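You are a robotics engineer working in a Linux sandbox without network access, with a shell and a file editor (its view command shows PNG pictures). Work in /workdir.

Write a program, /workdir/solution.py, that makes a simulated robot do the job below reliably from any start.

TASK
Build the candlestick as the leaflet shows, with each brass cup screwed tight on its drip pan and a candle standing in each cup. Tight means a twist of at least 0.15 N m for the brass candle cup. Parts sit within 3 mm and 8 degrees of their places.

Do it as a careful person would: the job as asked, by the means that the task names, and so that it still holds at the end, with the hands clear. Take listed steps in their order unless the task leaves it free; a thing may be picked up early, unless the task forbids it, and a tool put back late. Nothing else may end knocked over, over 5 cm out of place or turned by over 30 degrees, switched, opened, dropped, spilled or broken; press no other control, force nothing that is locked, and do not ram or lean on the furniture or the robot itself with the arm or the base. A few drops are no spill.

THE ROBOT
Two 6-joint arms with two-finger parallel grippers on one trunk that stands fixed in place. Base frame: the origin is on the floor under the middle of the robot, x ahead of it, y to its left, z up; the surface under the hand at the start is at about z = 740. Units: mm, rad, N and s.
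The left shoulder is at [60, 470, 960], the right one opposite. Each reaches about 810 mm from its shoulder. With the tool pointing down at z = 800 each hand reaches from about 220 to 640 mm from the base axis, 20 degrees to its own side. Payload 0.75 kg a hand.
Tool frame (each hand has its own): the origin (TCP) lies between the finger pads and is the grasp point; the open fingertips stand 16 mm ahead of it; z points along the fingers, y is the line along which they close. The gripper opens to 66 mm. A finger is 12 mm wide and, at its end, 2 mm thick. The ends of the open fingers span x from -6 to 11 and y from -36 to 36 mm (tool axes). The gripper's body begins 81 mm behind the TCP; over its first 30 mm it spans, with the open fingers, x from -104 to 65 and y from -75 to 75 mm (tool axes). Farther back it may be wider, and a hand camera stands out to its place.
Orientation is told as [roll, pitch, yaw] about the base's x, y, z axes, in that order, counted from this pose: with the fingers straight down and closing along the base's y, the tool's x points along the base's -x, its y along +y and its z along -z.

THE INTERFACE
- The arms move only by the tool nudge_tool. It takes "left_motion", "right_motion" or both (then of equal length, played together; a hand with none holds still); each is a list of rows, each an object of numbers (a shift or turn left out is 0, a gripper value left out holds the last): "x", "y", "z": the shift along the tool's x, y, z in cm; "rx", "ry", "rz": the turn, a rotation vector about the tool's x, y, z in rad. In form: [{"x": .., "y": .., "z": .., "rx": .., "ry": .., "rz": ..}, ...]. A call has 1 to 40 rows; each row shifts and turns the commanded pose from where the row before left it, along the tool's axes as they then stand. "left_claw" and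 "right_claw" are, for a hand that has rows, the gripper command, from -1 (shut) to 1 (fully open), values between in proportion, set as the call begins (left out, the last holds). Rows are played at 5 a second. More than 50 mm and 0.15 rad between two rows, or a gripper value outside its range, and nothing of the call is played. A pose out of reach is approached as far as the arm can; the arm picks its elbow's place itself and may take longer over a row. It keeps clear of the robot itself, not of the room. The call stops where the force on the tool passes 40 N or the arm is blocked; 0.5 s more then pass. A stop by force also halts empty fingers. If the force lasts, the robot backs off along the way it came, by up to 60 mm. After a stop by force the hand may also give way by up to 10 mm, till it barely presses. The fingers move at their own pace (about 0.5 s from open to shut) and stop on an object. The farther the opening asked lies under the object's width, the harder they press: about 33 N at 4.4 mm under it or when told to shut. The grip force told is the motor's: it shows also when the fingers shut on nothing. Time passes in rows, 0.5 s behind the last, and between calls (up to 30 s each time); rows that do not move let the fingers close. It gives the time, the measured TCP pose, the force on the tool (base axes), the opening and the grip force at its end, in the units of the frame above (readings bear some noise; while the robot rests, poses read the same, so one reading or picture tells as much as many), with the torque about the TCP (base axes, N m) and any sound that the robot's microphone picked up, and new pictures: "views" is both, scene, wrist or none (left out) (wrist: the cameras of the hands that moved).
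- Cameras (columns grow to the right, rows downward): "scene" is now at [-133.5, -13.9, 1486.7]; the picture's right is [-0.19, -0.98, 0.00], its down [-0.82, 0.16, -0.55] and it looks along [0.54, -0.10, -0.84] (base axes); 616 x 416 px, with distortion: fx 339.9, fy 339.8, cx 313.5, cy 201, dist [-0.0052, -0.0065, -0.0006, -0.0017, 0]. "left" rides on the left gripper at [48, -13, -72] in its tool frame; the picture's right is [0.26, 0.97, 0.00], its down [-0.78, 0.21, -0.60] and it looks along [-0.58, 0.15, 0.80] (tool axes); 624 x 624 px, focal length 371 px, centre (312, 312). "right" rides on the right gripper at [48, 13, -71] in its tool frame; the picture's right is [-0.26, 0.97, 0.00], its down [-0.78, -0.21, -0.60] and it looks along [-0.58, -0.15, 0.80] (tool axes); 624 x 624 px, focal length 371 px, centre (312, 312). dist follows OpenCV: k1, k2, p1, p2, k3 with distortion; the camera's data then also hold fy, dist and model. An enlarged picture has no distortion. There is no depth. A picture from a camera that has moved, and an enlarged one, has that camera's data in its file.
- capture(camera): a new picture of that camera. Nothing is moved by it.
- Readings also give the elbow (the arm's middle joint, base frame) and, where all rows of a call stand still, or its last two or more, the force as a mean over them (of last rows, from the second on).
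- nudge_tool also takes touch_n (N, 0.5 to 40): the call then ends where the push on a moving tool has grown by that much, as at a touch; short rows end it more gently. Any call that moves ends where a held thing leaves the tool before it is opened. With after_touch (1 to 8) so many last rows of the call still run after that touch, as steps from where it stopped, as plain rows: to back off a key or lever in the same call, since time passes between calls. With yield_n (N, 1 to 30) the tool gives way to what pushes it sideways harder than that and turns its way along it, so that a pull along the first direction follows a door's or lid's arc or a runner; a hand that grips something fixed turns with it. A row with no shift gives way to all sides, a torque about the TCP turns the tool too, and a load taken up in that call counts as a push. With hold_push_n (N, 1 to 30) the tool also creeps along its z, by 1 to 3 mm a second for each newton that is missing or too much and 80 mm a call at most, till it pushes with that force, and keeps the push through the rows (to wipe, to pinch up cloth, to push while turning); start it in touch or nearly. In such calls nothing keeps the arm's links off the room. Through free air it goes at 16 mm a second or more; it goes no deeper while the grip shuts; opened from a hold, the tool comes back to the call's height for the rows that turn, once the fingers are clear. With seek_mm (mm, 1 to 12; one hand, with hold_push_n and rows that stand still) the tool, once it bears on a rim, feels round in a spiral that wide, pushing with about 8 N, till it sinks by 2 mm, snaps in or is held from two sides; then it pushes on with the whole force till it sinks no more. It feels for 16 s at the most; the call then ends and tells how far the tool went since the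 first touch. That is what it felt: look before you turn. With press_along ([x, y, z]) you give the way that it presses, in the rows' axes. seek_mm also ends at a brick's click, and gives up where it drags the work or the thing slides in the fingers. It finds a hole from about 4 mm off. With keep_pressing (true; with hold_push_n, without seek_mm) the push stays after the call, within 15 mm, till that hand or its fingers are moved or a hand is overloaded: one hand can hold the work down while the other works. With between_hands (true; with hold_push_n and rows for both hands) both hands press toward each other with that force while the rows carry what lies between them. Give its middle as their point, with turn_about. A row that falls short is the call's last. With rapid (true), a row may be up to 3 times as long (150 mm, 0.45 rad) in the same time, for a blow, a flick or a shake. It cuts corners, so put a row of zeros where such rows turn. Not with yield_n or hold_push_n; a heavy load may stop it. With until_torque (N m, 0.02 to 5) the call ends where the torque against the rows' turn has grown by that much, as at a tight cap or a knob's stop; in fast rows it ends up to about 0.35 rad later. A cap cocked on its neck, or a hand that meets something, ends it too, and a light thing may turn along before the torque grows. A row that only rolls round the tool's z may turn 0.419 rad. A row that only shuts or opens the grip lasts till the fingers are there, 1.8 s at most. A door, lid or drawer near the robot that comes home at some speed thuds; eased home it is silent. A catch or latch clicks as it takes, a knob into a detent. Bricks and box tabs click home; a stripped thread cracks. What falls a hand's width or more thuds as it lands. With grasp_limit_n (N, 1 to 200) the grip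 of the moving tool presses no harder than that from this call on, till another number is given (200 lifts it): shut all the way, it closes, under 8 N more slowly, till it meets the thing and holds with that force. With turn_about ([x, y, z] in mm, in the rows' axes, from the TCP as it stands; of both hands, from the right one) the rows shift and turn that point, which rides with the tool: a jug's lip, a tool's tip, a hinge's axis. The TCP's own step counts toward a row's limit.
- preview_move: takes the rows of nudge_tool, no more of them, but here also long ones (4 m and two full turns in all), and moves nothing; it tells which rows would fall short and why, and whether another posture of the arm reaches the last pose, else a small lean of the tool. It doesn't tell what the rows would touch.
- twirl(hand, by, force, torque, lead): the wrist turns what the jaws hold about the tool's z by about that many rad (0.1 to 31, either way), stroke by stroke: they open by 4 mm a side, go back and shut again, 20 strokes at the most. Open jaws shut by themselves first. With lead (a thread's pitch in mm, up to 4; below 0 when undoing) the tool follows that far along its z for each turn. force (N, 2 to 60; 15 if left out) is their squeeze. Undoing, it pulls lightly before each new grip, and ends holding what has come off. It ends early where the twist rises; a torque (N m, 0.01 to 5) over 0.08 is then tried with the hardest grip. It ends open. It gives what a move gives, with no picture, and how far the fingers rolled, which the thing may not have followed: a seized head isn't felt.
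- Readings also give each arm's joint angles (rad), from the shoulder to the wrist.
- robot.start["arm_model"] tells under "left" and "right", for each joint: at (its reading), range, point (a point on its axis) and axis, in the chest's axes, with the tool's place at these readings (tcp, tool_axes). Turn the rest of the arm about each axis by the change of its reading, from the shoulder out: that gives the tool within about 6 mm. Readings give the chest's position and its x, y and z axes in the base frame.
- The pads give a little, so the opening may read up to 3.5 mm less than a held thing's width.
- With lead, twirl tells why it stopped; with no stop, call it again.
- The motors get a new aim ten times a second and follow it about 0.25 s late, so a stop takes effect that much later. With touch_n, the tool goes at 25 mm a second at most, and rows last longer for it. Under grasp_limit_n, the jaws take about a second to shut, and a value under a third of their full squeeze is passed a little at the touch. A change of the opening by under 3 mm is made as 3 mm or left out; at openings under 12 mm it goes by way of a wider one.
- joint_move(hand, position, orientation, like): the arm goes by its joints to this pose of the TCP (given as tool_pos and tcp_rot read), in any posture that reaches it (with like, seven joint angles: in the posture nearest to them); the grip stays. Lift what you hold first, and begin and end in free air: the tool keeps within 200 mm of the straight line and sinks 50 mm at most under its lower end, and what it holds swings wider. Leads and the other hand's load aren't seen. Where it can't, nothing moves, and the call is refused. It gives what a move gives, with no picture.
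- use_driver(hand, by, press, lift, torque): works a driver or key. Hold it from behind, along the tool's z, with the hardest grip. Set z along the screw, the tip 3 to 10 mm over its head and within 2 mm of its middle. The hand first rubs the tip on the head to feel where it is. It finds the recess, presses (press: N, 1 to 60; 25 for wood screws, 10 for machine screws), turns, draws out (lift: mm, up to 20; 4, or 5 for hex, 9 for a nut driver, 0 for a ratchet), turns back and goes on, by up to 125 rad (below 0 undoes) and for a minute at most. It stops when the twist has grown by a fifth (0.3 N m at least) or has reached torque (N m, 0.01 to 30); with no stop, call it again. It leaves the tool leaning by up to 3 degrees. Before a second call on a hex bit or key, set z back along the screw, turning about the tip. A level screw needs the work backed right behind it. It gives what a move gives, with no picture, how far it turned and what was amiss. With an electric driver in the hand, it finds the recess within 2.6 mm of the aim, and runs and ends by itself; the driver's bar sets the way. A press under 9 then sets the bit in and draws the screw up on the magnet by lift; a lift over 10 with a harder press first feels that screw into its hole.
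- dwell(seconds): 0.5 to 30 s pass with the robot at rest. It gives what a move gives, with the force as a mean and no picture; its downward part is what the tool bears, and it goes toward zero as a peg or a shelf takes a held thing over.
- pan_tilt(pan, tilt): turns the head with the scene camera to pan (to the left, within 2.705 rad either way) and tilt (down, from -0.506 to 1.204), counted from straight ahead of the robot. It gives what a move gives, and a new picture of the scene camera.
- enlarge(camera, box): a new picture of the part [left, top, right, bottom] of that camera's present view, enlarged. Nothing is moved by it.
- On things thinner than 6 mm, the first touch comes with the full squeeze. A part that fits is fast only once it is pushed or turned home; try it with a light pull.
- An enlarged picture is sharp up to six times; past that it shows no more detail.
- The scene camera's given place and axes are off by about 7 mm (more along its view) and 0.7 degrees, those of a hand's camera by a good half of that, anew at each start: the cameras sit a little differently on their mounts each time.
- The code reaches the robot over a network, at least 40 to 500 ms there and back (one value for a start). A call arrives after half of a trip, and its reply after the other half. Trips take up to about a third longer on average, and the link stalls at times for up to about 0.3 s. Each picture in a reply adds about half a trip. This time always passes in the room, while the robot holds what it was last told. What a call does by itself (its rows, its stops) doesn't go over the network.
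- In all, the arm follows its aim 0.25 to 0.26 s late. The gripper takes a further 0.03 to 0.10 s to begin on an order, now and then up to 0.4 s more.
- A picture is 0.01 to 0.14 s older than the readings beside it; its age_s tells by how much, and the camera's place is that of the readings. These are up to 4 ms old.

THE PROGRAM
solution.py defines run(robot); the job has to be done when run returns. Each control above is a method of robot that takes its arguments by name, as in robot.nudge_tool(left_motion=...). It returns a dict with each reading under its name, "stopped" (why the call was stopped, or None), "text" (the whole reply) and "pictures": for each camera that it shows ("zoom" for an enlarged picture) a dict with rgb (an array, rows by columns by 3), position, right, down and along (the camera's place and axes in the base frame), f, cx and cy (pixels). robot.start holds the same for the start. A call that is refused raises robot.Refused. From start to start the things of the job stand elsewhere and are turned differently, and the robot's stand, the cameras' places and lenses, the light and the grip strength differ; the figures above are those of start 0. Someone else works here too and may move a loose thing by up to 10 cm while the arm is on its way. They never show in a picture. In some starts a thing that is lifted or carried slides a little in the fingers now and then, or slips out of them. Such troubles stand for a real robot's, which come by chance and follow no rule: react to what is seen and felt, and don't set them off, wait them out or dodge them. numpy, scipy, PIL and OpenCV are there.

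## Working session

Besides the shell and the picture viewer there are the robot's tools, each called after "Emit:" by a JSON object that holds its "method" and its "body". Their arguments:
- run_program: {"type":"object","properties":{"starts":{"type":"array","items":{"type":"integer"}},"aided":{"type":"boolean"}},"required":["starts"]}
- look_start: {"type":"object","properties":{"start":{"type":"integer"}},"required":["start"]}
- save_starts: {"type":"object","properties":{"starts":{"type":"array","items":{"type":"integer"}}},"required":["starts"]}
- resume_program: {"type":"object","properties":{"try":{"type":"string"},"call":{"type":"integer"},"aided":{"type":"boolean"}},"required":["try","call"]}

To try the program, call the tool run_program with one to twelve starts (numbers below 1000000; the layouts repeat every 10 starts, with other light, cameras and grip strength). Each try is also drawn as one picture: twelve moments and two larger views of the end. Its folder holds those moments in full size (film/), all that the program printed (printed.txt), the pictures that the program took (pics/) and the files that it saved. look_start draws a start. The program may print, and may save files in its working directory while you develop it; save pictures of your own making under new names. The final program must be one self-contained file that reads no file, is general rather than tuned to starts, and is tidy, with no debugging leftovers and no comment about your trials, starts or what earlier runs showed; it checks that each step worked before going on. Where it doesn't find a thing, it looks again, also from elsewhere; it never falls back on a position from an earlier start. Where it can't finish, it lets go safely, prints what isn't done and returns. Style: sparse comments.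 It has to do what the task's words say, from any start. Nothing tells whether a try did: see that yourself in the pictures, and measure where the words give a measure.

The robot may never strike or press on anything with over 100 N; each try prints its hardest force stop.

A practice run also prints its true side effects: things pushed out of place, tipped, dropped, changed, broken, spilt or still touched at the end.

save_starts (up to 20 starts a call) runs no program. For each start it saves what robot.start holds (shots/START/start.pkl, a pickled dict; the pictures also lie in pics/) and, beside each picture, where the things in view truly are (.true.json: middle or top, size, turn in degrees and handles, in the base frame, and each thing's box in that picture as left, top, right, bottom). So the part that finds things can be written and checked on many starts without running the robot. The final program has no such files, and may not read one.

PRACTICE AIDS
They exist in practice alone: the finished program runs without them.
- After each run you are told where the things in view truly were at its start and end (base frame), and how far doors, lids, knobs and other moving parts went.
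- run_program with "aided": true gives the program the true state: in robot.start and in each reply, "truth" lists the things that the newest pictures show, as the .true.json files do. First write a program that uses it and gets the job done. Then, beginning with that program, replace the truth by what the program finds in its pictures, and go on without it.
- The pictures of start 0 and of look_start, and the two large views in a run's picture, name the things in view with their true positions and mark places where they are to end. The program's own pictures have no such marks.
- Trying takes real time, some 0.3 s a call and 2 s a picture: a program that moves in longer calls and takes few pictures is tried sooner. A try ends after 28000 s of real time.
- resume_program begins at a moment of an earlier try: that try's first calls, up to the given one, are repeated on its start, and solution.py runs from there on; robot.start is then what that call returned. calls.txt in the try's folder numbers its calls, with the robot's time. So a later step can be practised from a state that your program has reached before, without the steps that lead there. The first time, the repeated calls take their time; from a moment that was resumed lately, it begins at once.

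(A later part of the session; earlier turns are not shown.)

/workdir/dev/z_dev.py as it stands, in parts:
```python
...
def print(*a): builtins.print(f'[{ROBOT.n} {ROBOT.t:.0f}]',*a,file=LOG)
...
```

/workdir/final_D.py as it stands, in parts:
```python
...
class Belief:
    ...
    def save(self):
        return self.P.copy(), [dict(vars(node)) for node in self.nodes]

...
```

Emit:
{"method": "run_program", "body": {"starts": [320,321,322,323,324,325,326,327,328,329]}}

```text
start 320: the program ran to its end; ended at 2167 s after 1122 calls; force stops 0; side effects: none; picture: runs/043_start320/film.png
truly, at the start (base frame, mm): candlestick foot middle [556.0, -28.0, 819.0], turned -9.0 degrees; iron ball middle [675.0, -402.0, 760.0], turned 21.0 degrees; long candle arm middle [310.0, -45.0, 769.0], turned -90.0 degrees; brass spacer middle [622.0, -162.0, 757.0], turned -176.0 degrees; short candle arm middle [377.0, 124.0, 767.0], turned 175.0 degrees; drip pan middle [345.0, 299.0, 745.0], turned 69.0 degrees; beeswax candle middle [377.0, -75.0, 779.0], turned -37.0 degrees; drip pan middle [626.0, 253.0, 745.0], turned -19.0 degrees; beeswax candle middle [344.0, -313.0, 779.0], turned 104.0 degrees; drip pan middle [529.0, 264.0, 745.0], turned 25.0 degrees; beeswax candle middle [526.0, -342.0, 779.0], turned -162.0 degrees; drip pan middle [387.0, 200.0, 745.0], turned 64.0 degrees; beeswax candle middle [481.0, -221.0, 779.0], turned -45.0 degrees; drip pan middle [534.0, 181.0, 745.0], turned -3.0 degrees; beeswax candle middle [517.0, -134.0, 779.0], turned -18.0 degrees; brass candle cup middle [404.0, 29.0, 753.0], turned -19.0 degrees
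truly, at the end (base frame, mm): candlestick foot middle [323.0, -51.0, 819.0], turned -12.0 degrees; iron ball middle [323.0, -50.0, 782.0], turned -11.0 degrees; long candle arm middle [323.0, -51.0, 800.0], turned -101.0 degrees; brass spacer middle [323.0, -51.0, 835.0], turned 171.0 degrees; short candle arm middle [323.0, -51.0, 856.0], turned 169.0 degrees; drip pan middle [323.0, -50.0, 889.0], turned -2.0 degrees; beeswax candle middle [301.0, -166.0, 873.0], turned 147.0 degrees; drip pan middle [403.0, -66.0, 869.0], turned -44.0 degrees; beeswax candle middle [346.0, 65.0, 873.0], turned 48.0 degrees; drip pan middle [243.0, -34.0, 869.0], turned -138.0 degrees; beeswax candle middle [243.0, -35.0, 921.0], turned 6.0 degrees; drip pan middle [346.0, 64.0, 821.0], turned -157.0 degrees; beeswax candle middle [404.0, -67.0, 921.0], turned 48.0 degrees; drip pan middle [300.0, -167.0, 821.0], turned 2.0 degrees; beeswax candle middle [323.0, -51.0, 941.0], turned -133.0 degrees; brass candle cup middle [346.0, 65.0, 836.0], turned 155.0 degrees
Trying again: the right hand was stopped: stopped in row 7 (right hand): the held thing left the tool; the commanded pose is now the measured one.
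Trying again: the spacer slipped out of the fingers.
Trying again: the right hand was stopped: stopped in row 5 (right hand): the held thing left the tool; the commanded pose is now the measured one.
Trying again: the cup slipped out of the fingers.
Trying again: the right hand was stopped: stopped in row 4 (right hand): the held thing left the tool; the commanded pose is now the measured one.
Trying again: the cup slipped out of the fingers.
The candlestick is built.

start 321: the program ran to its end; ended at 2397 s after 1106 calls; force stops 0; side effects: none; picture: runs/043_start321/film.png
truly, at the start (base frame, mm): candlestick foot middle [536.0, 152.0, 819.0], turned -73.0 degrees; iron ball middle [517.0, -20.0, 760.0], turned -104.0 degrees; long candle arm middle [378.0, 114.0, 769.0], turned 67.0 degrees; brass spacer middle [383.0, -95.0, 757.0], turned -159.0 degrees; short candle arm middle [726.0, 365.0, 767.0], turned 28.0 degrees; drip pan middle [351.0, 441.0, 745.0], turned -80.0 degrees; beeswax candle middle [529.0, -264.0, 779.0], turned -38.0 degrees; drip pan middle [316.0, 334.0, 745.0], turned -96.0 degrees; beeswax candle middle [319.0, -43.0, 779.0], turned -9.0 degrees; drip pan middle [471.0, 309.0, 745.0], turned 38.0 degrees; beeswax candle middle [431.0, -118.0, 779.0], turned 130.0 degrees; drip pan middle [556.0, 310.0, 745.0], turned -179.0 degrees; beeswax candle middle [480.0, -201.0, 779.0], turned 49.0 degrees; drip pan middle [663.0, 510.0, 745.0], turned -159.0 degrees; beeswax candle middle [468.0, -243.0, 779.0], turned 13.0 degrees; brass candle cup middle [286.0, -161.0, 753.0], turned 62.0 degrees
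truly, at the end (base frame, mm): candlestick foot middle [363.0, 59.0, 819.0], turned -71.0 degrees; iron ball middle [363.0, 59.0, 782.0], turned -71.0 degrees; long candle arm middle [363.0, 59.0, 800.0], turned -162.0 degrees; brass spacer middle [363.0, 59.0, 835.0], turned -75.0 degrees; short candle arm middle [363.0, 60.0, 856.0], turned -72.0 degrees; drip pan middle [337.0, 137.0, 869.0], turned 119.0 degrees; beeswax candle middle [251.0, 24.0, 873.0], turned -21.0 degrees; drip pan middle [388.0, -18.0, 869.0], turned 57.0 degrees; beeswax candle middle [476.0, 96.0, 873.0], turned 82.0 degrees; drip pan middle [476.0, 95.0, 821.0], turned 64.0 degrees; beeswax candle middle [364.0, 60.0, 941.0], turned 58.0 degrees; drip pan middle [251.0, 24.0, 821.0], turned -102.0 degrees; beeswax candle middle [389.0, -18.0, 921.0], turned -159.0 degrees; drip pan middle [363.0, 59.0, 889.0], turned 177.0 degrees; beeswax candle middle [338.0, 138.0, 921.0], turned 30.0 degrees; brass candle cup middle [389.0, -18.0, 884.0], turned 1.0 degrees
The candlestick is built.

start 322: the program ran to its end; ended at 2147 s after 1114 calls; force stops 0; side effects: none; picture: runs/043_start322/film.png
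truly, at the start (base frame, mm): candlestick foot middle [489.0, 87.0, 819.0], turned -93.0 degrees; iron ball middle [459.0, -17.0, 760.0], turned 1.0 degrees; long candle arm middle [328.0, -79.0, 769.0], turned -103.0 degrees; brass spacer middle [529.0, -233.0, 757.0], turned 167.0 degrees; short candle arm middle [690.0, 440.0, 767.0], turned 49.0 degrees; drip pan middle [339.0, 240.0, 745.0], turned 174.0 degrees; beeswax candle middle [644.0, -240.0, 779.0], turned 122.0 degrees; drip pan middle [413.0, 327.0, 745.0], turned -3.0 degrees; beeswax candle middle [597.0, 74.0, 779.0], turned 114.0 degrees; drip pan middle [325.0, 326.0, 745.0], turned 4.0 degrees; beeswax candle middle [601.0, 23.0, 779.0], turned -144.0 degrees; drip pan middle [375.0, 128.0, 745.0], turned -178.0 degrees; beeswax candle middle [509.0, -70.0, 779.0], turned -98.0 degrees; drip pan middle [555.0, 253.0, 745.0], turned -71.0 degrees; beeswax candle middle [484.0, -284.0, 779.0], turned -148.0 degrees; brass candle cup middle [522.0, -149.0, 753.0], turned -126.0 degrees
truly, at the end (base frame, mm): candlestick foot middle [349.0, 2.0, 819.0], turned -57.0 degrees; iron ball middle [349.0, 3.0, 782.0], turned 124.0 degrees; long candle arm middle [349.0, 2.0, 800.0], turned 31.0 degrees; brass spacer middle [349.0, 2.0, 835.0], turned 120.0 degrees; short candle arm middle [349.0, 2.0, 856.0], turned -58.0 degrees; drip pan middle [450.0, 64.0, 821.0], turned -64.0 degrees; beeswax candle middle [306.0, 72.0, 921.0], turned -134.0 degrees; drip pan middle [392.0, -68.0, 869.0], turned 179.0 degrees; beeswax candle middle [249.0, -60.0, 873.0], turned 145.0 degrees; drip pan middle [349.0, 2.0, 889.0], turned -13.0 degrees; beeswax candle middle [393.0, -68.0, 921.0], turned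 -113.0 degrees; drip pan middle [249.0, -59.0, 821.0], turned 107.0 degrees; beeswax candle middle [349.0, 3.0, 941.0], turned -81.0 degrees; drip pan middle [305.0, 72.0, 869.0], turned -113.0 degrees; beeswax candle middle [451.0, 64.0, 873.0], turned -164.0 degrees; brass candle cup middle [450.0, 63.0, 836.0], turned -174.0 degrees
Trying again: the right hand was stopped: stopped in row 4 (right hand): the held thing left the tool; the commanded pose is now the measured one.
Trying again: the long arm slipped out of the fingers.
Trying again: the left hand was stopped: stopped in row 5 (left hand): the held thing left the tool; the commanded pose is now the measured one.
Trying again: the pan slipped out of the fingers.
Trying again: the right hand was stopped: stopped in row 4 (right hand): the held thing left the tool; the commanded pose is now the measured one.
Trying again: the cup slipped out of the fingers.
The candlestick is built.

start 323: the program ran to its end; ended at 2154 s after 1070 calls; force stops 1, the hardest at 43 N; side effects: none; picture: runs/043_start323/film.png
truly, at the start (base frame, mm): candlestick foot middle [556.0, -15.0, 819.0], turned -78.0 degrees; iron ball middle [733.0, -261.0, 760.0], turned -75.0 degrees; long candle arm middle [374.0, -46.0, 769.0], turned -120.0 degrees; brass spacer middle [706.0, -192.0, 757.0], turned -45.0 degrees; short candle arm middle [671.0, 298.0, 767.0], turned -63.0 degrees; drip pan middle [439.0, 322.0, 745.0], turned 0.0 degrees; beeswax candle middle [515.0, -213.0, 779.0], turned 179.0 degrees; drip pan middle [563.0, 179.0, 745.0], turned -101.0 degrees; beeswax candle middle [395.0, -310.0, 779.0], turned -133.0 degrees; drip pan middle [366.0, 149.0, 745.0], turned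 158.0 degrees; beeswax candle middle [696.0, -86.0, 779.0], turned -50.0 degrees; drip pan middle [471.0, 135.0, 745.0], turned -168.0 degrees; beeswax candle middle [480.0, -372.0, 779.0], turned -12.0 degrees; drip pan middle [552.0, 310.0, 745.0], turned -112.0 degrees; beeswax candle middle [567.0, -325.0, 779.0], turned -45.0 degrees; brass candle cup middle [454.0, -264.0, 753.0], turned -176.0 degrees
truly, at the end (base frame, mm): candlestick foot middle [364.0, -56.0, 819.0], turned -114.0 degrees; iron ball middle [364.0, -56.0, 782.0], turned -118.0 degrees; long candle arm middle [364.0, -56.0, 800.0], turned -23.0 degrees; brass spacer middle [364.0, -56.0, 835.0], turned 71.0 degrees; short candle arm middle [364.0, -56.0, 856.0], turned -114.0 degrees; drip pan middle [363.0, -56.0, 889.0], turned -159.0 degrees; beeswax candle middle [397.0, 19.0, 921.0], turned 126.0 degrees; drip pan middle [331.0, -131.0, 869.0], turned -141.0 degrees; beeswax candle middle [472.0, -102.0, 873.0], turned 83.0 degrees; drip pan middle [472.0, -103.0, 821.0], turned 165.0 degrees; beeswax candle middle [331.0, -131.0, 921.0], turned 121.0 degrees; drip pan middle [256.0, -10.0, 821.0], turned 139.0 degrees; beeswax candle middle [256.0, -9.0, 873.0], turned -66.0 degrees; drip pan middle [397.0, 19.0, 869.0], turned -1.0 degrees; beeswax candle middle [364.0, -56.0, 941.0], turned 23.0 degrees; brass candle cup middle [364.0, -56.0, 904.0], turned -112.0 degrees
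The candlestick is built.

start 324: the program ran to its end; ended at 1977 s after 1073 calls; force stops 0; side effects: none; picture: runs/043_start324/film.png
truly, at the start (base frame, mm): candlestick foot middle [487.0, -15.0, 819.0], turned -88.0 degrees; iron ball middle [376.0, -31.0, 760.0], turned 141.0 degrees; long candle arm middle [307.0, -26.0, 769.0], turned -88.0 degrees; brass spacer middle [467.0, -115.0, 757.0], turned 50.0 degrees; short candle arm middle [628.0, 161.0, 767.0], turned 72.0 degrees; drip pan middle [608.0, 335.0, 745.0], turned 48.0 degrees; beeswax candle middle [501.0, 83.0, 779.0], turned -56.0 degrees; drip pan middle [537.0, 190.0, 745.0], turned -22.0 degrees; beeswax candle middle [714.0, -303.0, 779.0], turned 37.0 degrees; drip pan middle [512.0, 287.0, 745.0], turned -112.0 degrees; beeswax candle middle [600.0, -63.0, 779.0], turned 21.0 degrees; drip pan middle [289.0, 168.0, 745.0], turned -140.0 degrees; beeswax candle middle [390.0, -296.0, 779.0], turned 152.0 degrees; drip pan middle [381.0, 300.0, 745.0], turned -38.0 degrees; beeswax candle middle [287.0, -277.0, 779.0], turned -40.0 degrees; brass candle cup middle [373.0, 117.0, 753.0], turned -45.0 degrees
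truly, at the end (base frame, mm): candlestick foot middle [370.0, -22.0, 819.0], turned -126.0 degrees; iron ball middle [370.0, -21.0, 782.0], turned -128.0 degrees; long candle arm middle [370.0, -22.0, 800.0], turned 54.0 degrees; brass spacer middle [370.0, -22.0, 835.0], turned -124.0 degrees; short candle arm middle [370.0, -22.0, 856.0], turned -36.0 degrees; drip pan middle [302.0, -116.0, 821.0], turned -19.0 degrees; beeswax candle middle [301.0, -118.0, 873.0], turned -66.0 degrees; drip pan middle [436.0, -71.0, 869.0], turned 43.0 degrees; beeswax candle middle [371.0, -22.0, 941.0], turned -15.0 degrees; drip pan middle [439.0, 74.0, 821.0], turned -18.0 degrees; beeswax candle middle [436.0, -70.0, 921.0], turned -177.0 degrees; drip pan middle [370.0, -22.0, 889.0], turned -124.0 degrees; beeswax candle middle [439.0, 75.0, 873.0], turned 85.0 degrees; drip pan middle [305.0, 27.0, 869.0], turned 32.0 degrees; beeswax candle middle [304.0, 28.0, 921.0], turned -110.0 degrees; brass candle cup middle [304.0, 27.0, 884.0], turned -29.0 degrees
Trying again: the right hand was stopped: stopped in row 4 (right hand): the held thing left the tool; the commanded pose is now the measured one.
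Trying again: the cup slipped out of the fingers.
Trying again: the left hand was stopped: stopped in row 6 (left hand): the held thing left the tool; the commanded pose is now the measured one.
Trying again: the pan slipped out of the fingers.
The candlestick is built.

start 325: the program ran to its end; ended at 2227 s after 1081 calls; force stops 0; side effects: none; picture: runs/043_start325/film.png
truly, at the start (base frame, mm): candlestick foot middle [571.0, 80.0, 819.0], turned -103.0 degrees; iron ball middle [509.0, -205.0, 760.0], turned 97.0 degrees; long candle arm middle [305.0, 47.0, 769.0], turned 93.0 degrees; brass spacer middle [691.0, -145.0, 757.0], turned 103.0 degrees; short candle arm middle [611.0, 401.0, 767.0], turned 105.0 degrees; drip pan middle [508.0, 395.0, 745.0], turned 28.0 degrees; beeswax candle middle [453.0, 0.0, 779.0], turned 68.0 degrees; drip pan middle [305.0, 238.0, 745.0], turned 166.0 degrees; beeswax candle middle [367.0, 78.0, 779.0], turned -141.0 degrees; drip pan middle [613.0, 221.0, 745.0], turned -58.0 degrees; beeswax candle middle [469.0, -58.0, 779.0], turned -73.0 degrees; drip pan middle [513.0, 260.0, 745.0], turned 162.0 degrees; beeswax candle middle [535.0, -27.0, 779.0], turned 71.0 degrees; drip pan middle [395.0, 241.0, 745.0], turned 123.0 degrees; beeswax candle middle [428.0, -250.0, 779.0], turned 94.0 degrees; brass candle cup middle [305.0, -269.0, 753.0], turned 89.0 degrees
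truly, at the end (base frame, mm): candlestick foot middle [318.0, 24.0, 819.0], turned -60.0 degrees; iron ball middle [318.0, 24.0, 782.0], turned 30.0 degrees; long candle arm middle [319.0, 24.0, 800.0], turned -61.0 degrees; brass spacer middle [318.0, 24.0, 835.0], turned -155.0 degrees; short candle arm middle [318.0, 23.0, 856.0], turned -151.0 degrees; drip pan middle [260.0, 126.0, 821.0], turned -107.0 degrees; beeswax candle middle [377.0, -80.0, 873.0], turned 159.0 degrees; drip pan middle [248.0, -17.0, 869.0], turned -88.0 degrees; beeswax candle middle [246.0, -17.0, 921.0], turned -65.0 degrees; drip pan middle [318.0, 23.0, 889.0], turned -150.0 degrees; beeswax candle middle [319.0, 24.0, 941.0], turned -179.0 degrees; drip pan middle [377.0, -79.0, 821.0], turned 146.0 degrees; beeswax candle middle [389.0, 64.0, 921.0], turned -93.0 degrees; drip pan middle [391.0, 63.0, 869.0], turned 108.0 degrees; beeswax candle middle [261.0, 126.0, 873.0], turned 17.0 degrees; brass candle cup middle [261.0, 126.0, 836.0], turned 141.0 degrees
The candlestick is built.

start 326: the program ran to its end; ended at 2020 s after 1027 calls; force stops 0; side effects: none; picture: runs/043_start326/film.png
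truly, at the start (base frame, mm): candlestick foot middle [513.0, 58.0, 819.0], turned -8.0 degrees; iron ball middle [389.0, -83.0, 760.0], turned -83.0 degrees; long candle arm middle [344.0, 152.0, 769.0], turned -89.0 degrees; brass spacer middle [284.0, -216.0, 757.0], turned -99.0 degrees; short candle arm middle [569.0, 194.0, 767.0], turned -161.0 degrees; drip pan middle [556.0, 456.0, 745.0], turned -173.0 degrees; beeswax candle middle [421.0, 253.0, 779.0], turned -108.0 degrees; drip pan middle [557.0, 329.0, 745.0], turned 64.0 degrees; beeswax candle middle [517.0, -75.0, 779.0], turned -142.0 degrees; drip pan middle [292.0, 337.0, 745.0], turned -94.0 degrees; beeswax candle middle [653.0, -142.0, 779.0], turned -84.0 degrees; drip pan middle [650.0, 330.0, 745.0], turned -106.0 degrees; beeswax candle middle [713.0, -192.0, 779.0], turned 12.0 degrees; drip pan middle [459.0, 333.0, 745.0], turned -131.0 degrees; beeswax candle middle [293.0, -166.0, 779.0], turned -11.0 degrees; brass candle cup middle [398.0, 101.0, 753.0], turned 169.0 degrees
truly, at the end (base frame, mm): candlestick foot middle [314.0, 26.0, 819.0], turned 43.0 degrees; iron ball middle [314.0, 26.0, 782.0], turned 132.0 degrees; long candle arm middle [314.0, 26.0, 800.0], turned 132.0 degrees; brass spacer middle [314.0, 26.0, 835.0], turned -50.0 degrees; short candle arm middle [314.0, 26.0, 856.0], turned 42.0 degrees; drip pan middle [253.0, -29.0, 869.0], turned -86.0 degrees; beeswax candle middle [393.0, -62.0, 873.0], turned -67.0 degrees; drip pan middle [236.0, 113.0, 821.0], turned -147.0 degrees; beeswax candle middle [375.0, 81.0, 921.0], turned -128.0 degrees; drip pan middle [394.0, -62.0, 821.0], turned -5.0 degrees; beeswax candle middle [315.0, 27.0, 941.0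], turned -71.0 degrees; drip pan middle [314.0, 26.0, 889.0], turned 161.0 degrees; beeswax candle middle [253.0, -28.0, 921.0], turned -18.0 degrees; drip pan middle [375.0, 80.0, 869.0], turned 60.0 degrees; beeswax candle middle [236.0, 115.0, 873.0], turned -121.0 degrees; brass candle cup middle [236.0, 114.0, 836.0], turned -166.0 degrees
Trying again: the left hand was stopped: stopped in row 4 (left hand): the held thing left the tool; the commanded pose is now the measured one.
Trying again: the cup slipped out of the fingers.
Trying again: the right hand was stopped: stopped in row 6 (right hand): the held thing left the tool; the commanded pose is now the measured one.
Trying again: the cup slipped out of the fingers.
Trying again: the left hand was stopped: stopped in row 4 (left hand): the held thing left the tool; the commanded pose is now the measured one.
Trying again: the cup slipped out of the fingers.
The candlestick is built.

start 327: the program ran to its end; ended at 2378 s after 1051 calls; force stops 0; side effects: none; picture: runs/043_start327/film.png
truly, at the start (base frame, mm): candlestick foot middle [549.0, 200.0, 819.0], turned 4.0 degrees; iron ball middle [513.0, -133.0, 760.0], turned 132.0 degrees; long candle arm middle [309.0, 80.0, 769.0], turned -90.0 degrees; brass spacer middle [444.0, -131.0, 757.0], turned 49.0 degrees; short candle arm middle [762.0, 381.0, 767.0], turned -32.0 degrees; drip pan middle [258.0, 475.0, 745.0], turned -65.0 degrees; beeswax candle middle [504.0, 54.0, 779.0], turned -68.0 degrees; drip pan middle [382.0, 340.0, 745.0], turned 176.0 degrees; beeswax candle middle [462.0, -190.0, 779.0], turned 175.0 degrees; drip pan middle [427.0, 243.0, 745.0], turned 69.0 degrees; beeswax candle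 middle [423.0, -31.0, 779.0], turned -16.0 degrees; drip pan middle [409.0, 148.0, 745.0], turned -166.0 degrees; beeswax candle middle [629.0, 65.0, 779.0], turned -11.0 degrees; drip pan middle [575.0, 318.0, 745.0], turned -112.0 degrees; beeswax candle middle [573.0, 83.0, 779.0], turned -117.0 degrees; brass candle cup middle [469.0, -21.0, 753.0], turned 0.0 degrees
truly, at the end (base frame, mm): candlestick foot middle [325.0, -2.0, 819.0], turned -34.0 degrees; iron ball middle [325.0, -3.0, 782.0], turned -123.0 degrees; long candle arm middle [325.0, -2.0, 800.0], turned 57.0 degrees; brass spacer middle [325.0, -2.0, 835.0], turned 149.0 degrees; short candle arm middle [325.0, -2.0, 856.0], turned -33.0 degrees; drip pan middle [257.0, 42.0, 869.0], turned 96.0 degrees; beeswax candle middle [261.0, -102.0, 873.0], turned 78.0 degrees; drip pan middle [393.0, -47.0, 869.0], turned 100.0 degrees; beeswax candle middle [256.0, 43.0, 921.0], turned -142.0 degrees; drip pan middle [262.0, -102.0, 821.0], turned -55.0 degrees; beeswax candle middle [389.0, 97.0, 873.0], turned -169.0 degrees; drip pan middle [388.0, 97.0, 821.0], turned -78.0 degrees; beeswax candle middle [325.0, -3.0, 941.0], turned -117.0 degrees; drip pan middle [324.0, -2.0, 889.0], turned -160.0 degrees; beeswax candle middle [394.0, -48.0, 921.0], turned -92.0 degrees; brass candle cup middle [256.0, 42.0, 884.0], turned -1.0 degrees
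The candlestick is built.

start 328: the program ran to its end; ended at 2199 s after 1192 calls; force stops 0; side effects: none; picture: runs/043_start328/film.png
truly, at the start (base frame, mm): candlestick foot middle [487.0, -88.0, 819.0], turned -91.0 degrees; iron ball middle [664.0, -411.0, 760.0], turned 66.0 degrees; long candle arm middle [297.0, -78.0, 769.0], turned -88.0 degrees; brass spacer middle [317.0, -453.0, 757.0], turned 73.0 degrees; short candle arm middle [600.0, 87.0, 767.0], turned 68.0 degrees; drip pan middle [406.0, 156.0, 745.0], turned 59.0 degrees; beeswax candle middle [294.0, -341.0, 779.0], turned -58.0 degrees; drip pan middle [305.0, 163.0, 745.0], turned 26.0 degrees; beeswax candle middle [617.0, -88.0, 779.0], turned 167.0 degrees; drip pan middle [413.0, 242.0, 745.0], turned -92.0 degrees; beeswax candle middle [404.0, -249.0, 779.0], turned -34.0 degrees; drip pan middle [410.0, 29.0, 745.0], turned -18.0 degrees; beeswax candle middle [440.0, -205.0, 779.0], turned -86.0 degrees; drip pan middle [489.0, 173.0, 745.0], turned 76.0 degrees; beeswax candle middle [443.0, -321.0, 779.0], turned -99.0 degrees; brass candle cup middle [363.0, -136.0, 753.0], turned 75.0 degrees
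truly, at the end (base frame, mm): candlestick foot middle [373.0, -22.0, 819.0], turned -128.0 degrees; iron ball middle [373.0, -22.0, 782.0], turned 142.0 degrees; long candle arm middle [373.0, -22.0, 800.0], turned 143.0 degrees; brass spacer middle [373.0, -22.0, 835.0], turned 145.0 degrees; short candle arm middle [373.0, -22.0, 856.0], turned 53.0 degrees; drip pan middle [422.0, 44.0, 869.0], turned 22.0 degrees; beeswax candle middle [467.0, -93.0, 873.0], turned 114.0 degrees; drip pan middle [280.0, 50.0, 821.0], turned -90.0 degrees; beeswax candle middle [324.0, -87.0, 921.0], turned 114.0 degrees; drip pan middle [373.0, -22.0, 889.0], turned 82.0 degrees; beeswax candle middle [423.0, 44.0, 921.0], turned -71.0 degrees; drip pan middle [468.0, -93.0, 821.0], turned -116.0 degrees; beeswax candle middle [374.0, -21.0, 941.0], turned -142.0 degrees; drip pan middle [323.0, -87.0, 869.0], turned -63.0 degrees; beeswax candle middle [280.0, 51.0, 873.0], turned 74.0 degrees; brass candle cup middle [423.0, 44.0, 884.0], turned 24.0 degrees
Trying again: the right hand was stopped: stopped in row 4 (right hand): the held thing left the tool; the commanded pose is now the measured one.
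Trying again: the cup slipped out of the fingers.
Trying again: the right hand was stopped: stopped in row 4 (right hand): the held thing left the tool; the commanded pose is now the measured one.
Trying again: the cup slipped out of the fingers.
Trying again: the fingers did not shut on the foot.
Trying again: the left hand was stopped: stopped in row 4 (left hand): the held thing left the tool; the commanded pose is now the measured one.
Trying again: the cup slipped out of the fingers.
The candlestick is built.

start 329: the program ran to its end; ended at 1927 s after 1080 calls; force stops 0; side effects: none; picture: runs/043_start329/film.png
truly, at the start (base frame, mm): candlestick foot middle [481.0, -106.0, 819.0], turned -93.0 degrees; iron ball middle [606.0, -159.0, 760.0], turned 160.0 degrees; long candle arm middle [269.0, -146.0, 769.0], turned -90.0 degrees; brass spacer middle [469.0, -278.0, 757.0], turned 170.0 degrees; short candle arm middle [690.0, 244.0, 767.0], turned -106.0 degrees; drip pan middle [413.0, 43.0, 745.0], turned 8.0 degrees; beeswax candle middle [631.0, 25.0, 779.0], turned -37.0 degrees; drip pan middle [308.0, 240.0, 745.0], turned 17.0 degrees; beeswax candle middle [283.0, -451.0, 779.0], turned -32.0 degrees; drip pan middle [536.0, 11.0, 745.0], turned -94.0 degrees; beeswax candle middle [672.0, -472.0, 779.0], turned -22.0 degrees; drip pan middle [471.0, 190.0, 745.0], turned 69.0 degrees; beeswax candle middle [655.0, -343.0, 779.0], turned 175.0 degrees; drip pan middle [570.0, 164.0, 745.0], turned 13.0 degrees; beeswax candle middle [516.0, -359.0, 779.0], turned 78.0 degrees; brass candle cup middle [348.0, -104.0, 753.0], turned -71.0 degrees
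truly, at the end (base frame, mm): candlestick foot middle [327.0, -30.0, 819.0], turned -91.0 degrees; long candle arm middle [327.0, -30.0, 800.0], turned -91.0 degrees; drip pan middle [245.0, -28.0, 869.0], turned 104.0 degrees; beeswax candle middle [325.0, -147.0, 873.0], turned 156.0 degrees; drip pan middle [409.0, -32.0, 869.0], turned -73.0 degrees; beeswax candle middle [330.0, 89.0, 873.0], turned 178.0 degrees; drip pan middle [329.0, 89.0, 821.0], turned -123.0 degrees; beeswax candle middle [245.0, -27.0, 921.0], turned -37.0 degrees; drip pan middle [327.0, -30.0, 889.0], turned -92.0 degrees; beeswax candle middle [328.0, -29.0, 941.0], turned 130.0 degrees; drip pan middle [325.0, -147.0, 821.0], turned 41.0 degrees; beeswax candle middle [410.0, -31.0, 921.0], turned -87.0 degrees; brass candle cup middle [330.0, 88.0, 836.0], turned 20.0 degrees; brass candle cup middle [327.0, -30.0, 904.0], turned -63.0 degrees; brass candle cup middle [325.0, -148.0, 836.0], turned 97.0 degrees; brass candle cup middle [245.0, -27.0, 884.0], turned -126.0 degrees
Trying again: the left hand was stopped: stopped in row 4 (left hand): the held thing left the tool; the commanded pose is now the measured one.
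Trying again: the pan slipped out of the fingers.
Trying again: the candle does not sit in its place.
The candlestick is built.
```

```bash
cd /workdir; cmp solution.py final_D.py && echo same; python3 - <<'E'
from PIL import Image
import glob
fs=sorted(glob.glob('runs/043_start*/film.png'))
print(Image.open(fs[0]).size)
for k in range(0,10,4):
    ims=[Image.open(f).convert('RGB') for f in fs[k:k+4]]
    ims=[i.crop((0,600,i.size[0],min(1000,i.size[1]))) for i in ims]
    W=ims[0].size[0]; H=ims[0].size[1]
    o=Image.new('RGB',(W,H*len(ims)))
    for j,i in enumerate(ims): o.paste(i,(0,H*j))
    o.save(f'end043_{k//4}.png'); print(o.size)
E
ls runs/043_start323 runs/043_start323/film; grep -n -iE "force|stopped" runs/043_start323/calls.txt | grep -v "touch" | head -20; head -5 runs/043_start323/calls.txt | cut -c1-250
```

```text
same
(1280, 1000)
(1280, 1600)
(1280, 1600)
(1280, 800)
runs/043_start323:
calls.txt
film
film.png
pics
printed.txt
solution.py

runs/043_start323/film:
00_0s.png
01_67s.png
02_140s.png
03_198s.png
04_312s.png
05_492s.png
06_753s.png
07_976s.png
08_1207s.png
09_1418s.png
10_1754s.png
11_2154s.png
1 3.5 s nudge_tool
2 6.3 s nudge_tool
3 7.7 s pan_tilt
4 8.1 s enlarge
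5 8.5 s enlarge
```

View /workdir/end043_0.png

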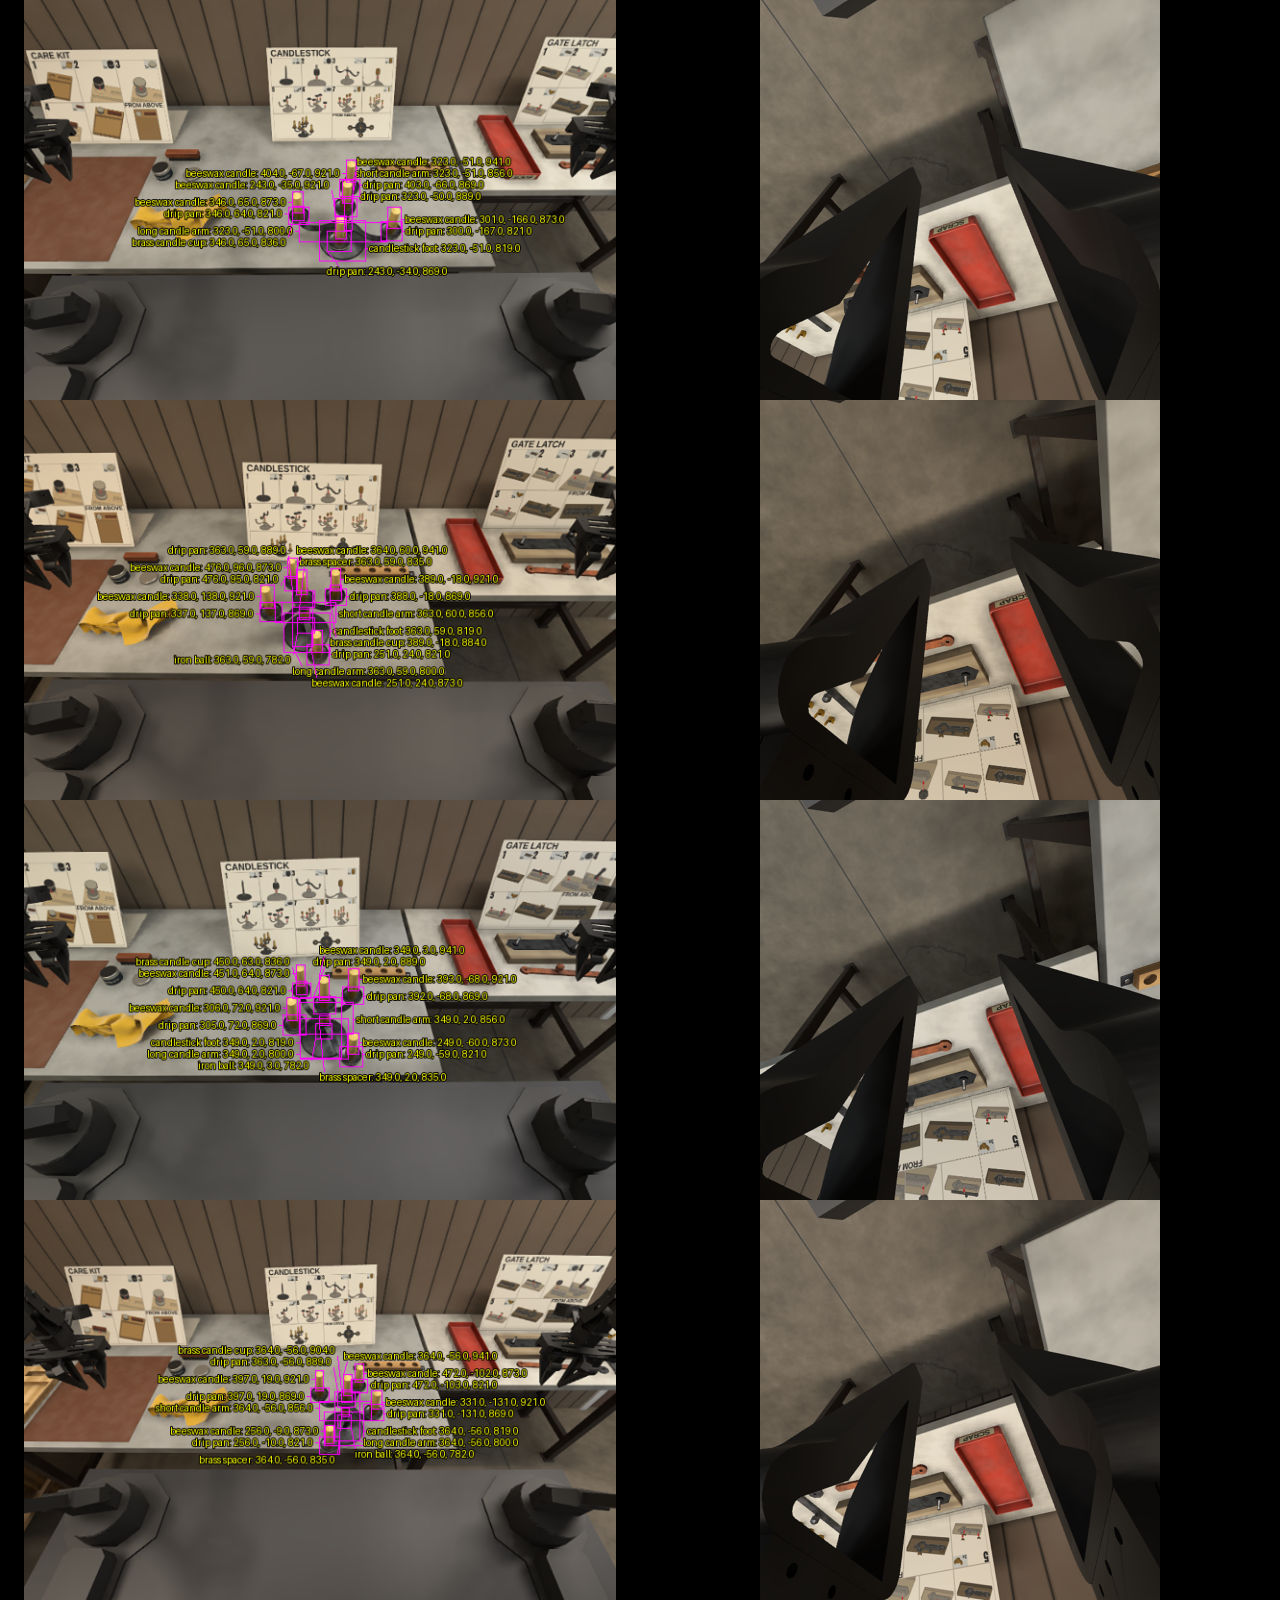

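View /workdir/end043_1.png

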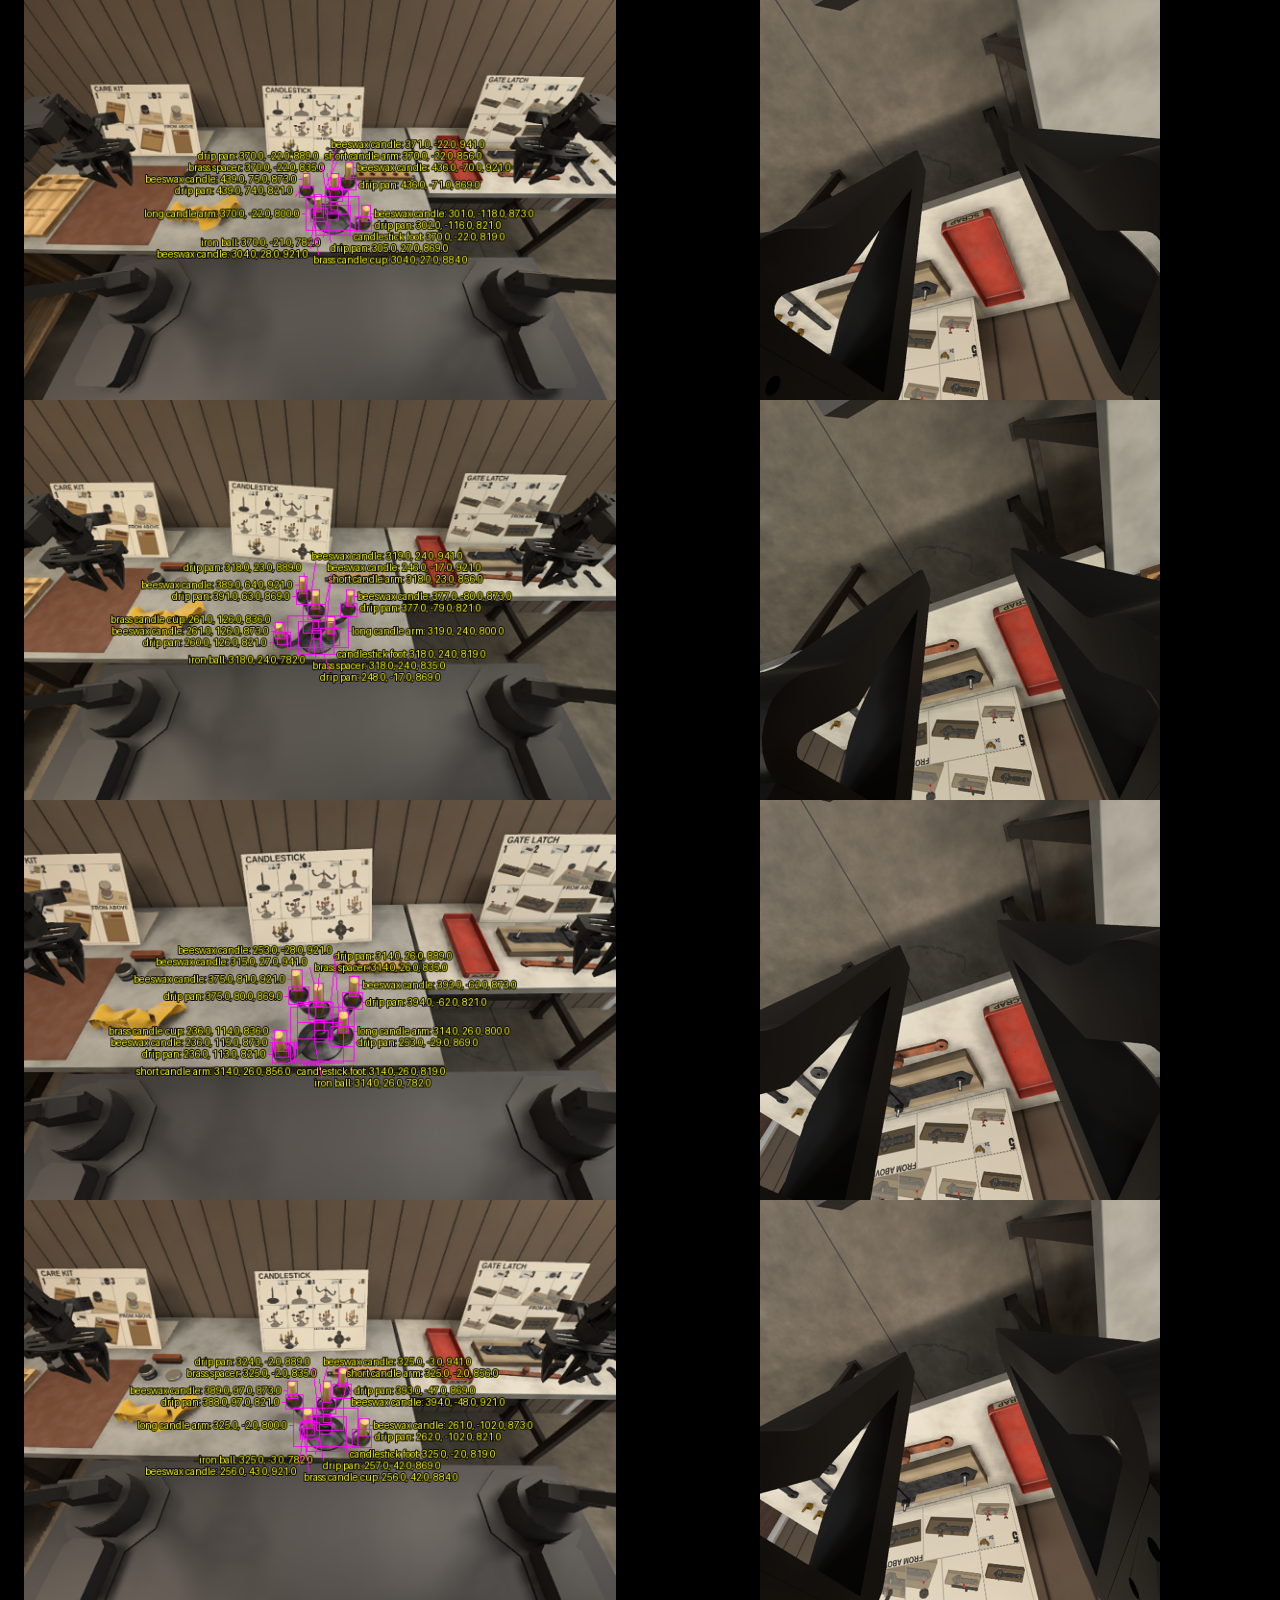

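View /workdir/end043_2.png

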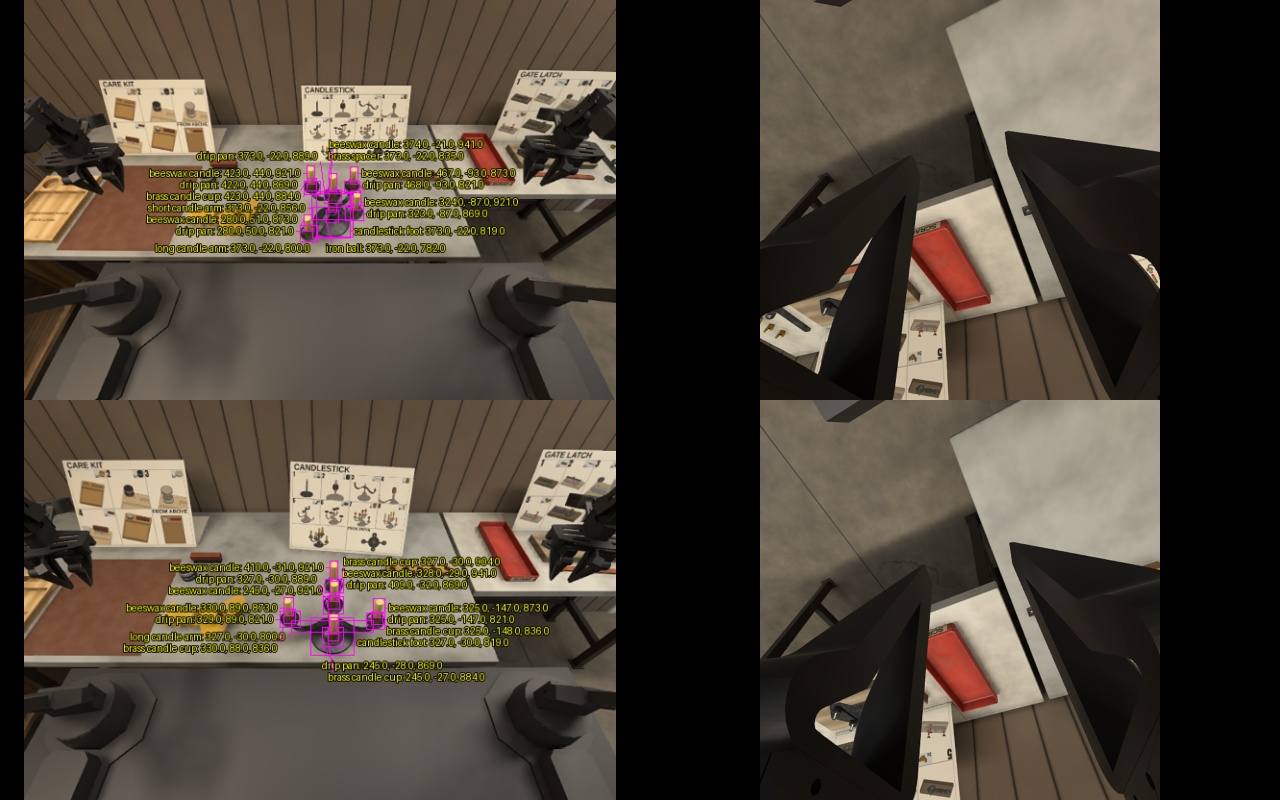

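```bash
cd /workdir; cat runs/043_start323/printed.txt; cat runs/043_start32*/printed.txt | grep -c "slipped out"; grep -l "slipped out" runs/043_start32*/printed.txt | wc -l; cmp solution.py runs/043_start323/solution.py && echo "solution.py is the tested file"; grep -nE "^\s*(import|from) " solution.py; grep -nE "#" solution.py | head -20; grep -niE "trial|earlier run|start [0-9]|debug|todo|truth|\bopen\(|np\.load|pickle|imwrite" solution.py | head; grep -n "print(" solution.py
```

```text
The candlestick is built.
15
6
solution.py is the tested file
2:from collections import namedtuple
3:from contextlib import suppress
4:from functools import lru_cache
6:import cv2
7:import numpy as np
8:from scipy.interpolate import CubicSpline
9:from scipy.optimize import least_squares
10:from scipy.spatial import cKDTree
11:from scipy.spatial.transform import Rotation
18:# ---------------------------------------------------------------- geometry
97:# ---------------------------------------------------------------- kinematics
169:# ---------------------------------------------------------------- shapes of the parts
307:# ---------------------------------------------------------------- pictures and edge fitting
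551:# ---------------------------------------------------------------- finding parts on the table
826:# ---------------------------------------------------------------- one Kalman filter over hands, cameras and parts
985:# ---------------------------------------------------------------- moving a hand
1187:# ---------------------------------------------------------------- room around the gripper
1189:# Boxes in the tool frame: x from, x to, half width (for the fingers: beyond their inner face), z from, z to, whether it widens backwards.
1322:# ---------------------------------------------------------------- grasps
1403:# ---------------------------------------------------------------- keeping track of the parts
1649:# ---------------------------------------------------------------- picking up, setting down, fitting on
2027:    # -- the arms have play on the post until the top cup clamps them
2107:# ---------------------------------------------------------------- choosing the next move
2155:    # -- where the candlestick is to stand
2283:    # -- clearing the site, standing cups up, bringing parts nearer
2421:    # -- building
2479:# ---------------------------------------------------------------- the job
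2506:    # -- finding what is lost
2555:    # -- working through the leaflet
2704:                print("Trying again: %s." % trouble)
2721:                    print("While clearing the hands: %s." % trouble)
2723:        print("Not done: %s." % ", ".join(missing) if missing else "The candlestick is built.")
2732:        print("Stopping: %s." % trouble)
```

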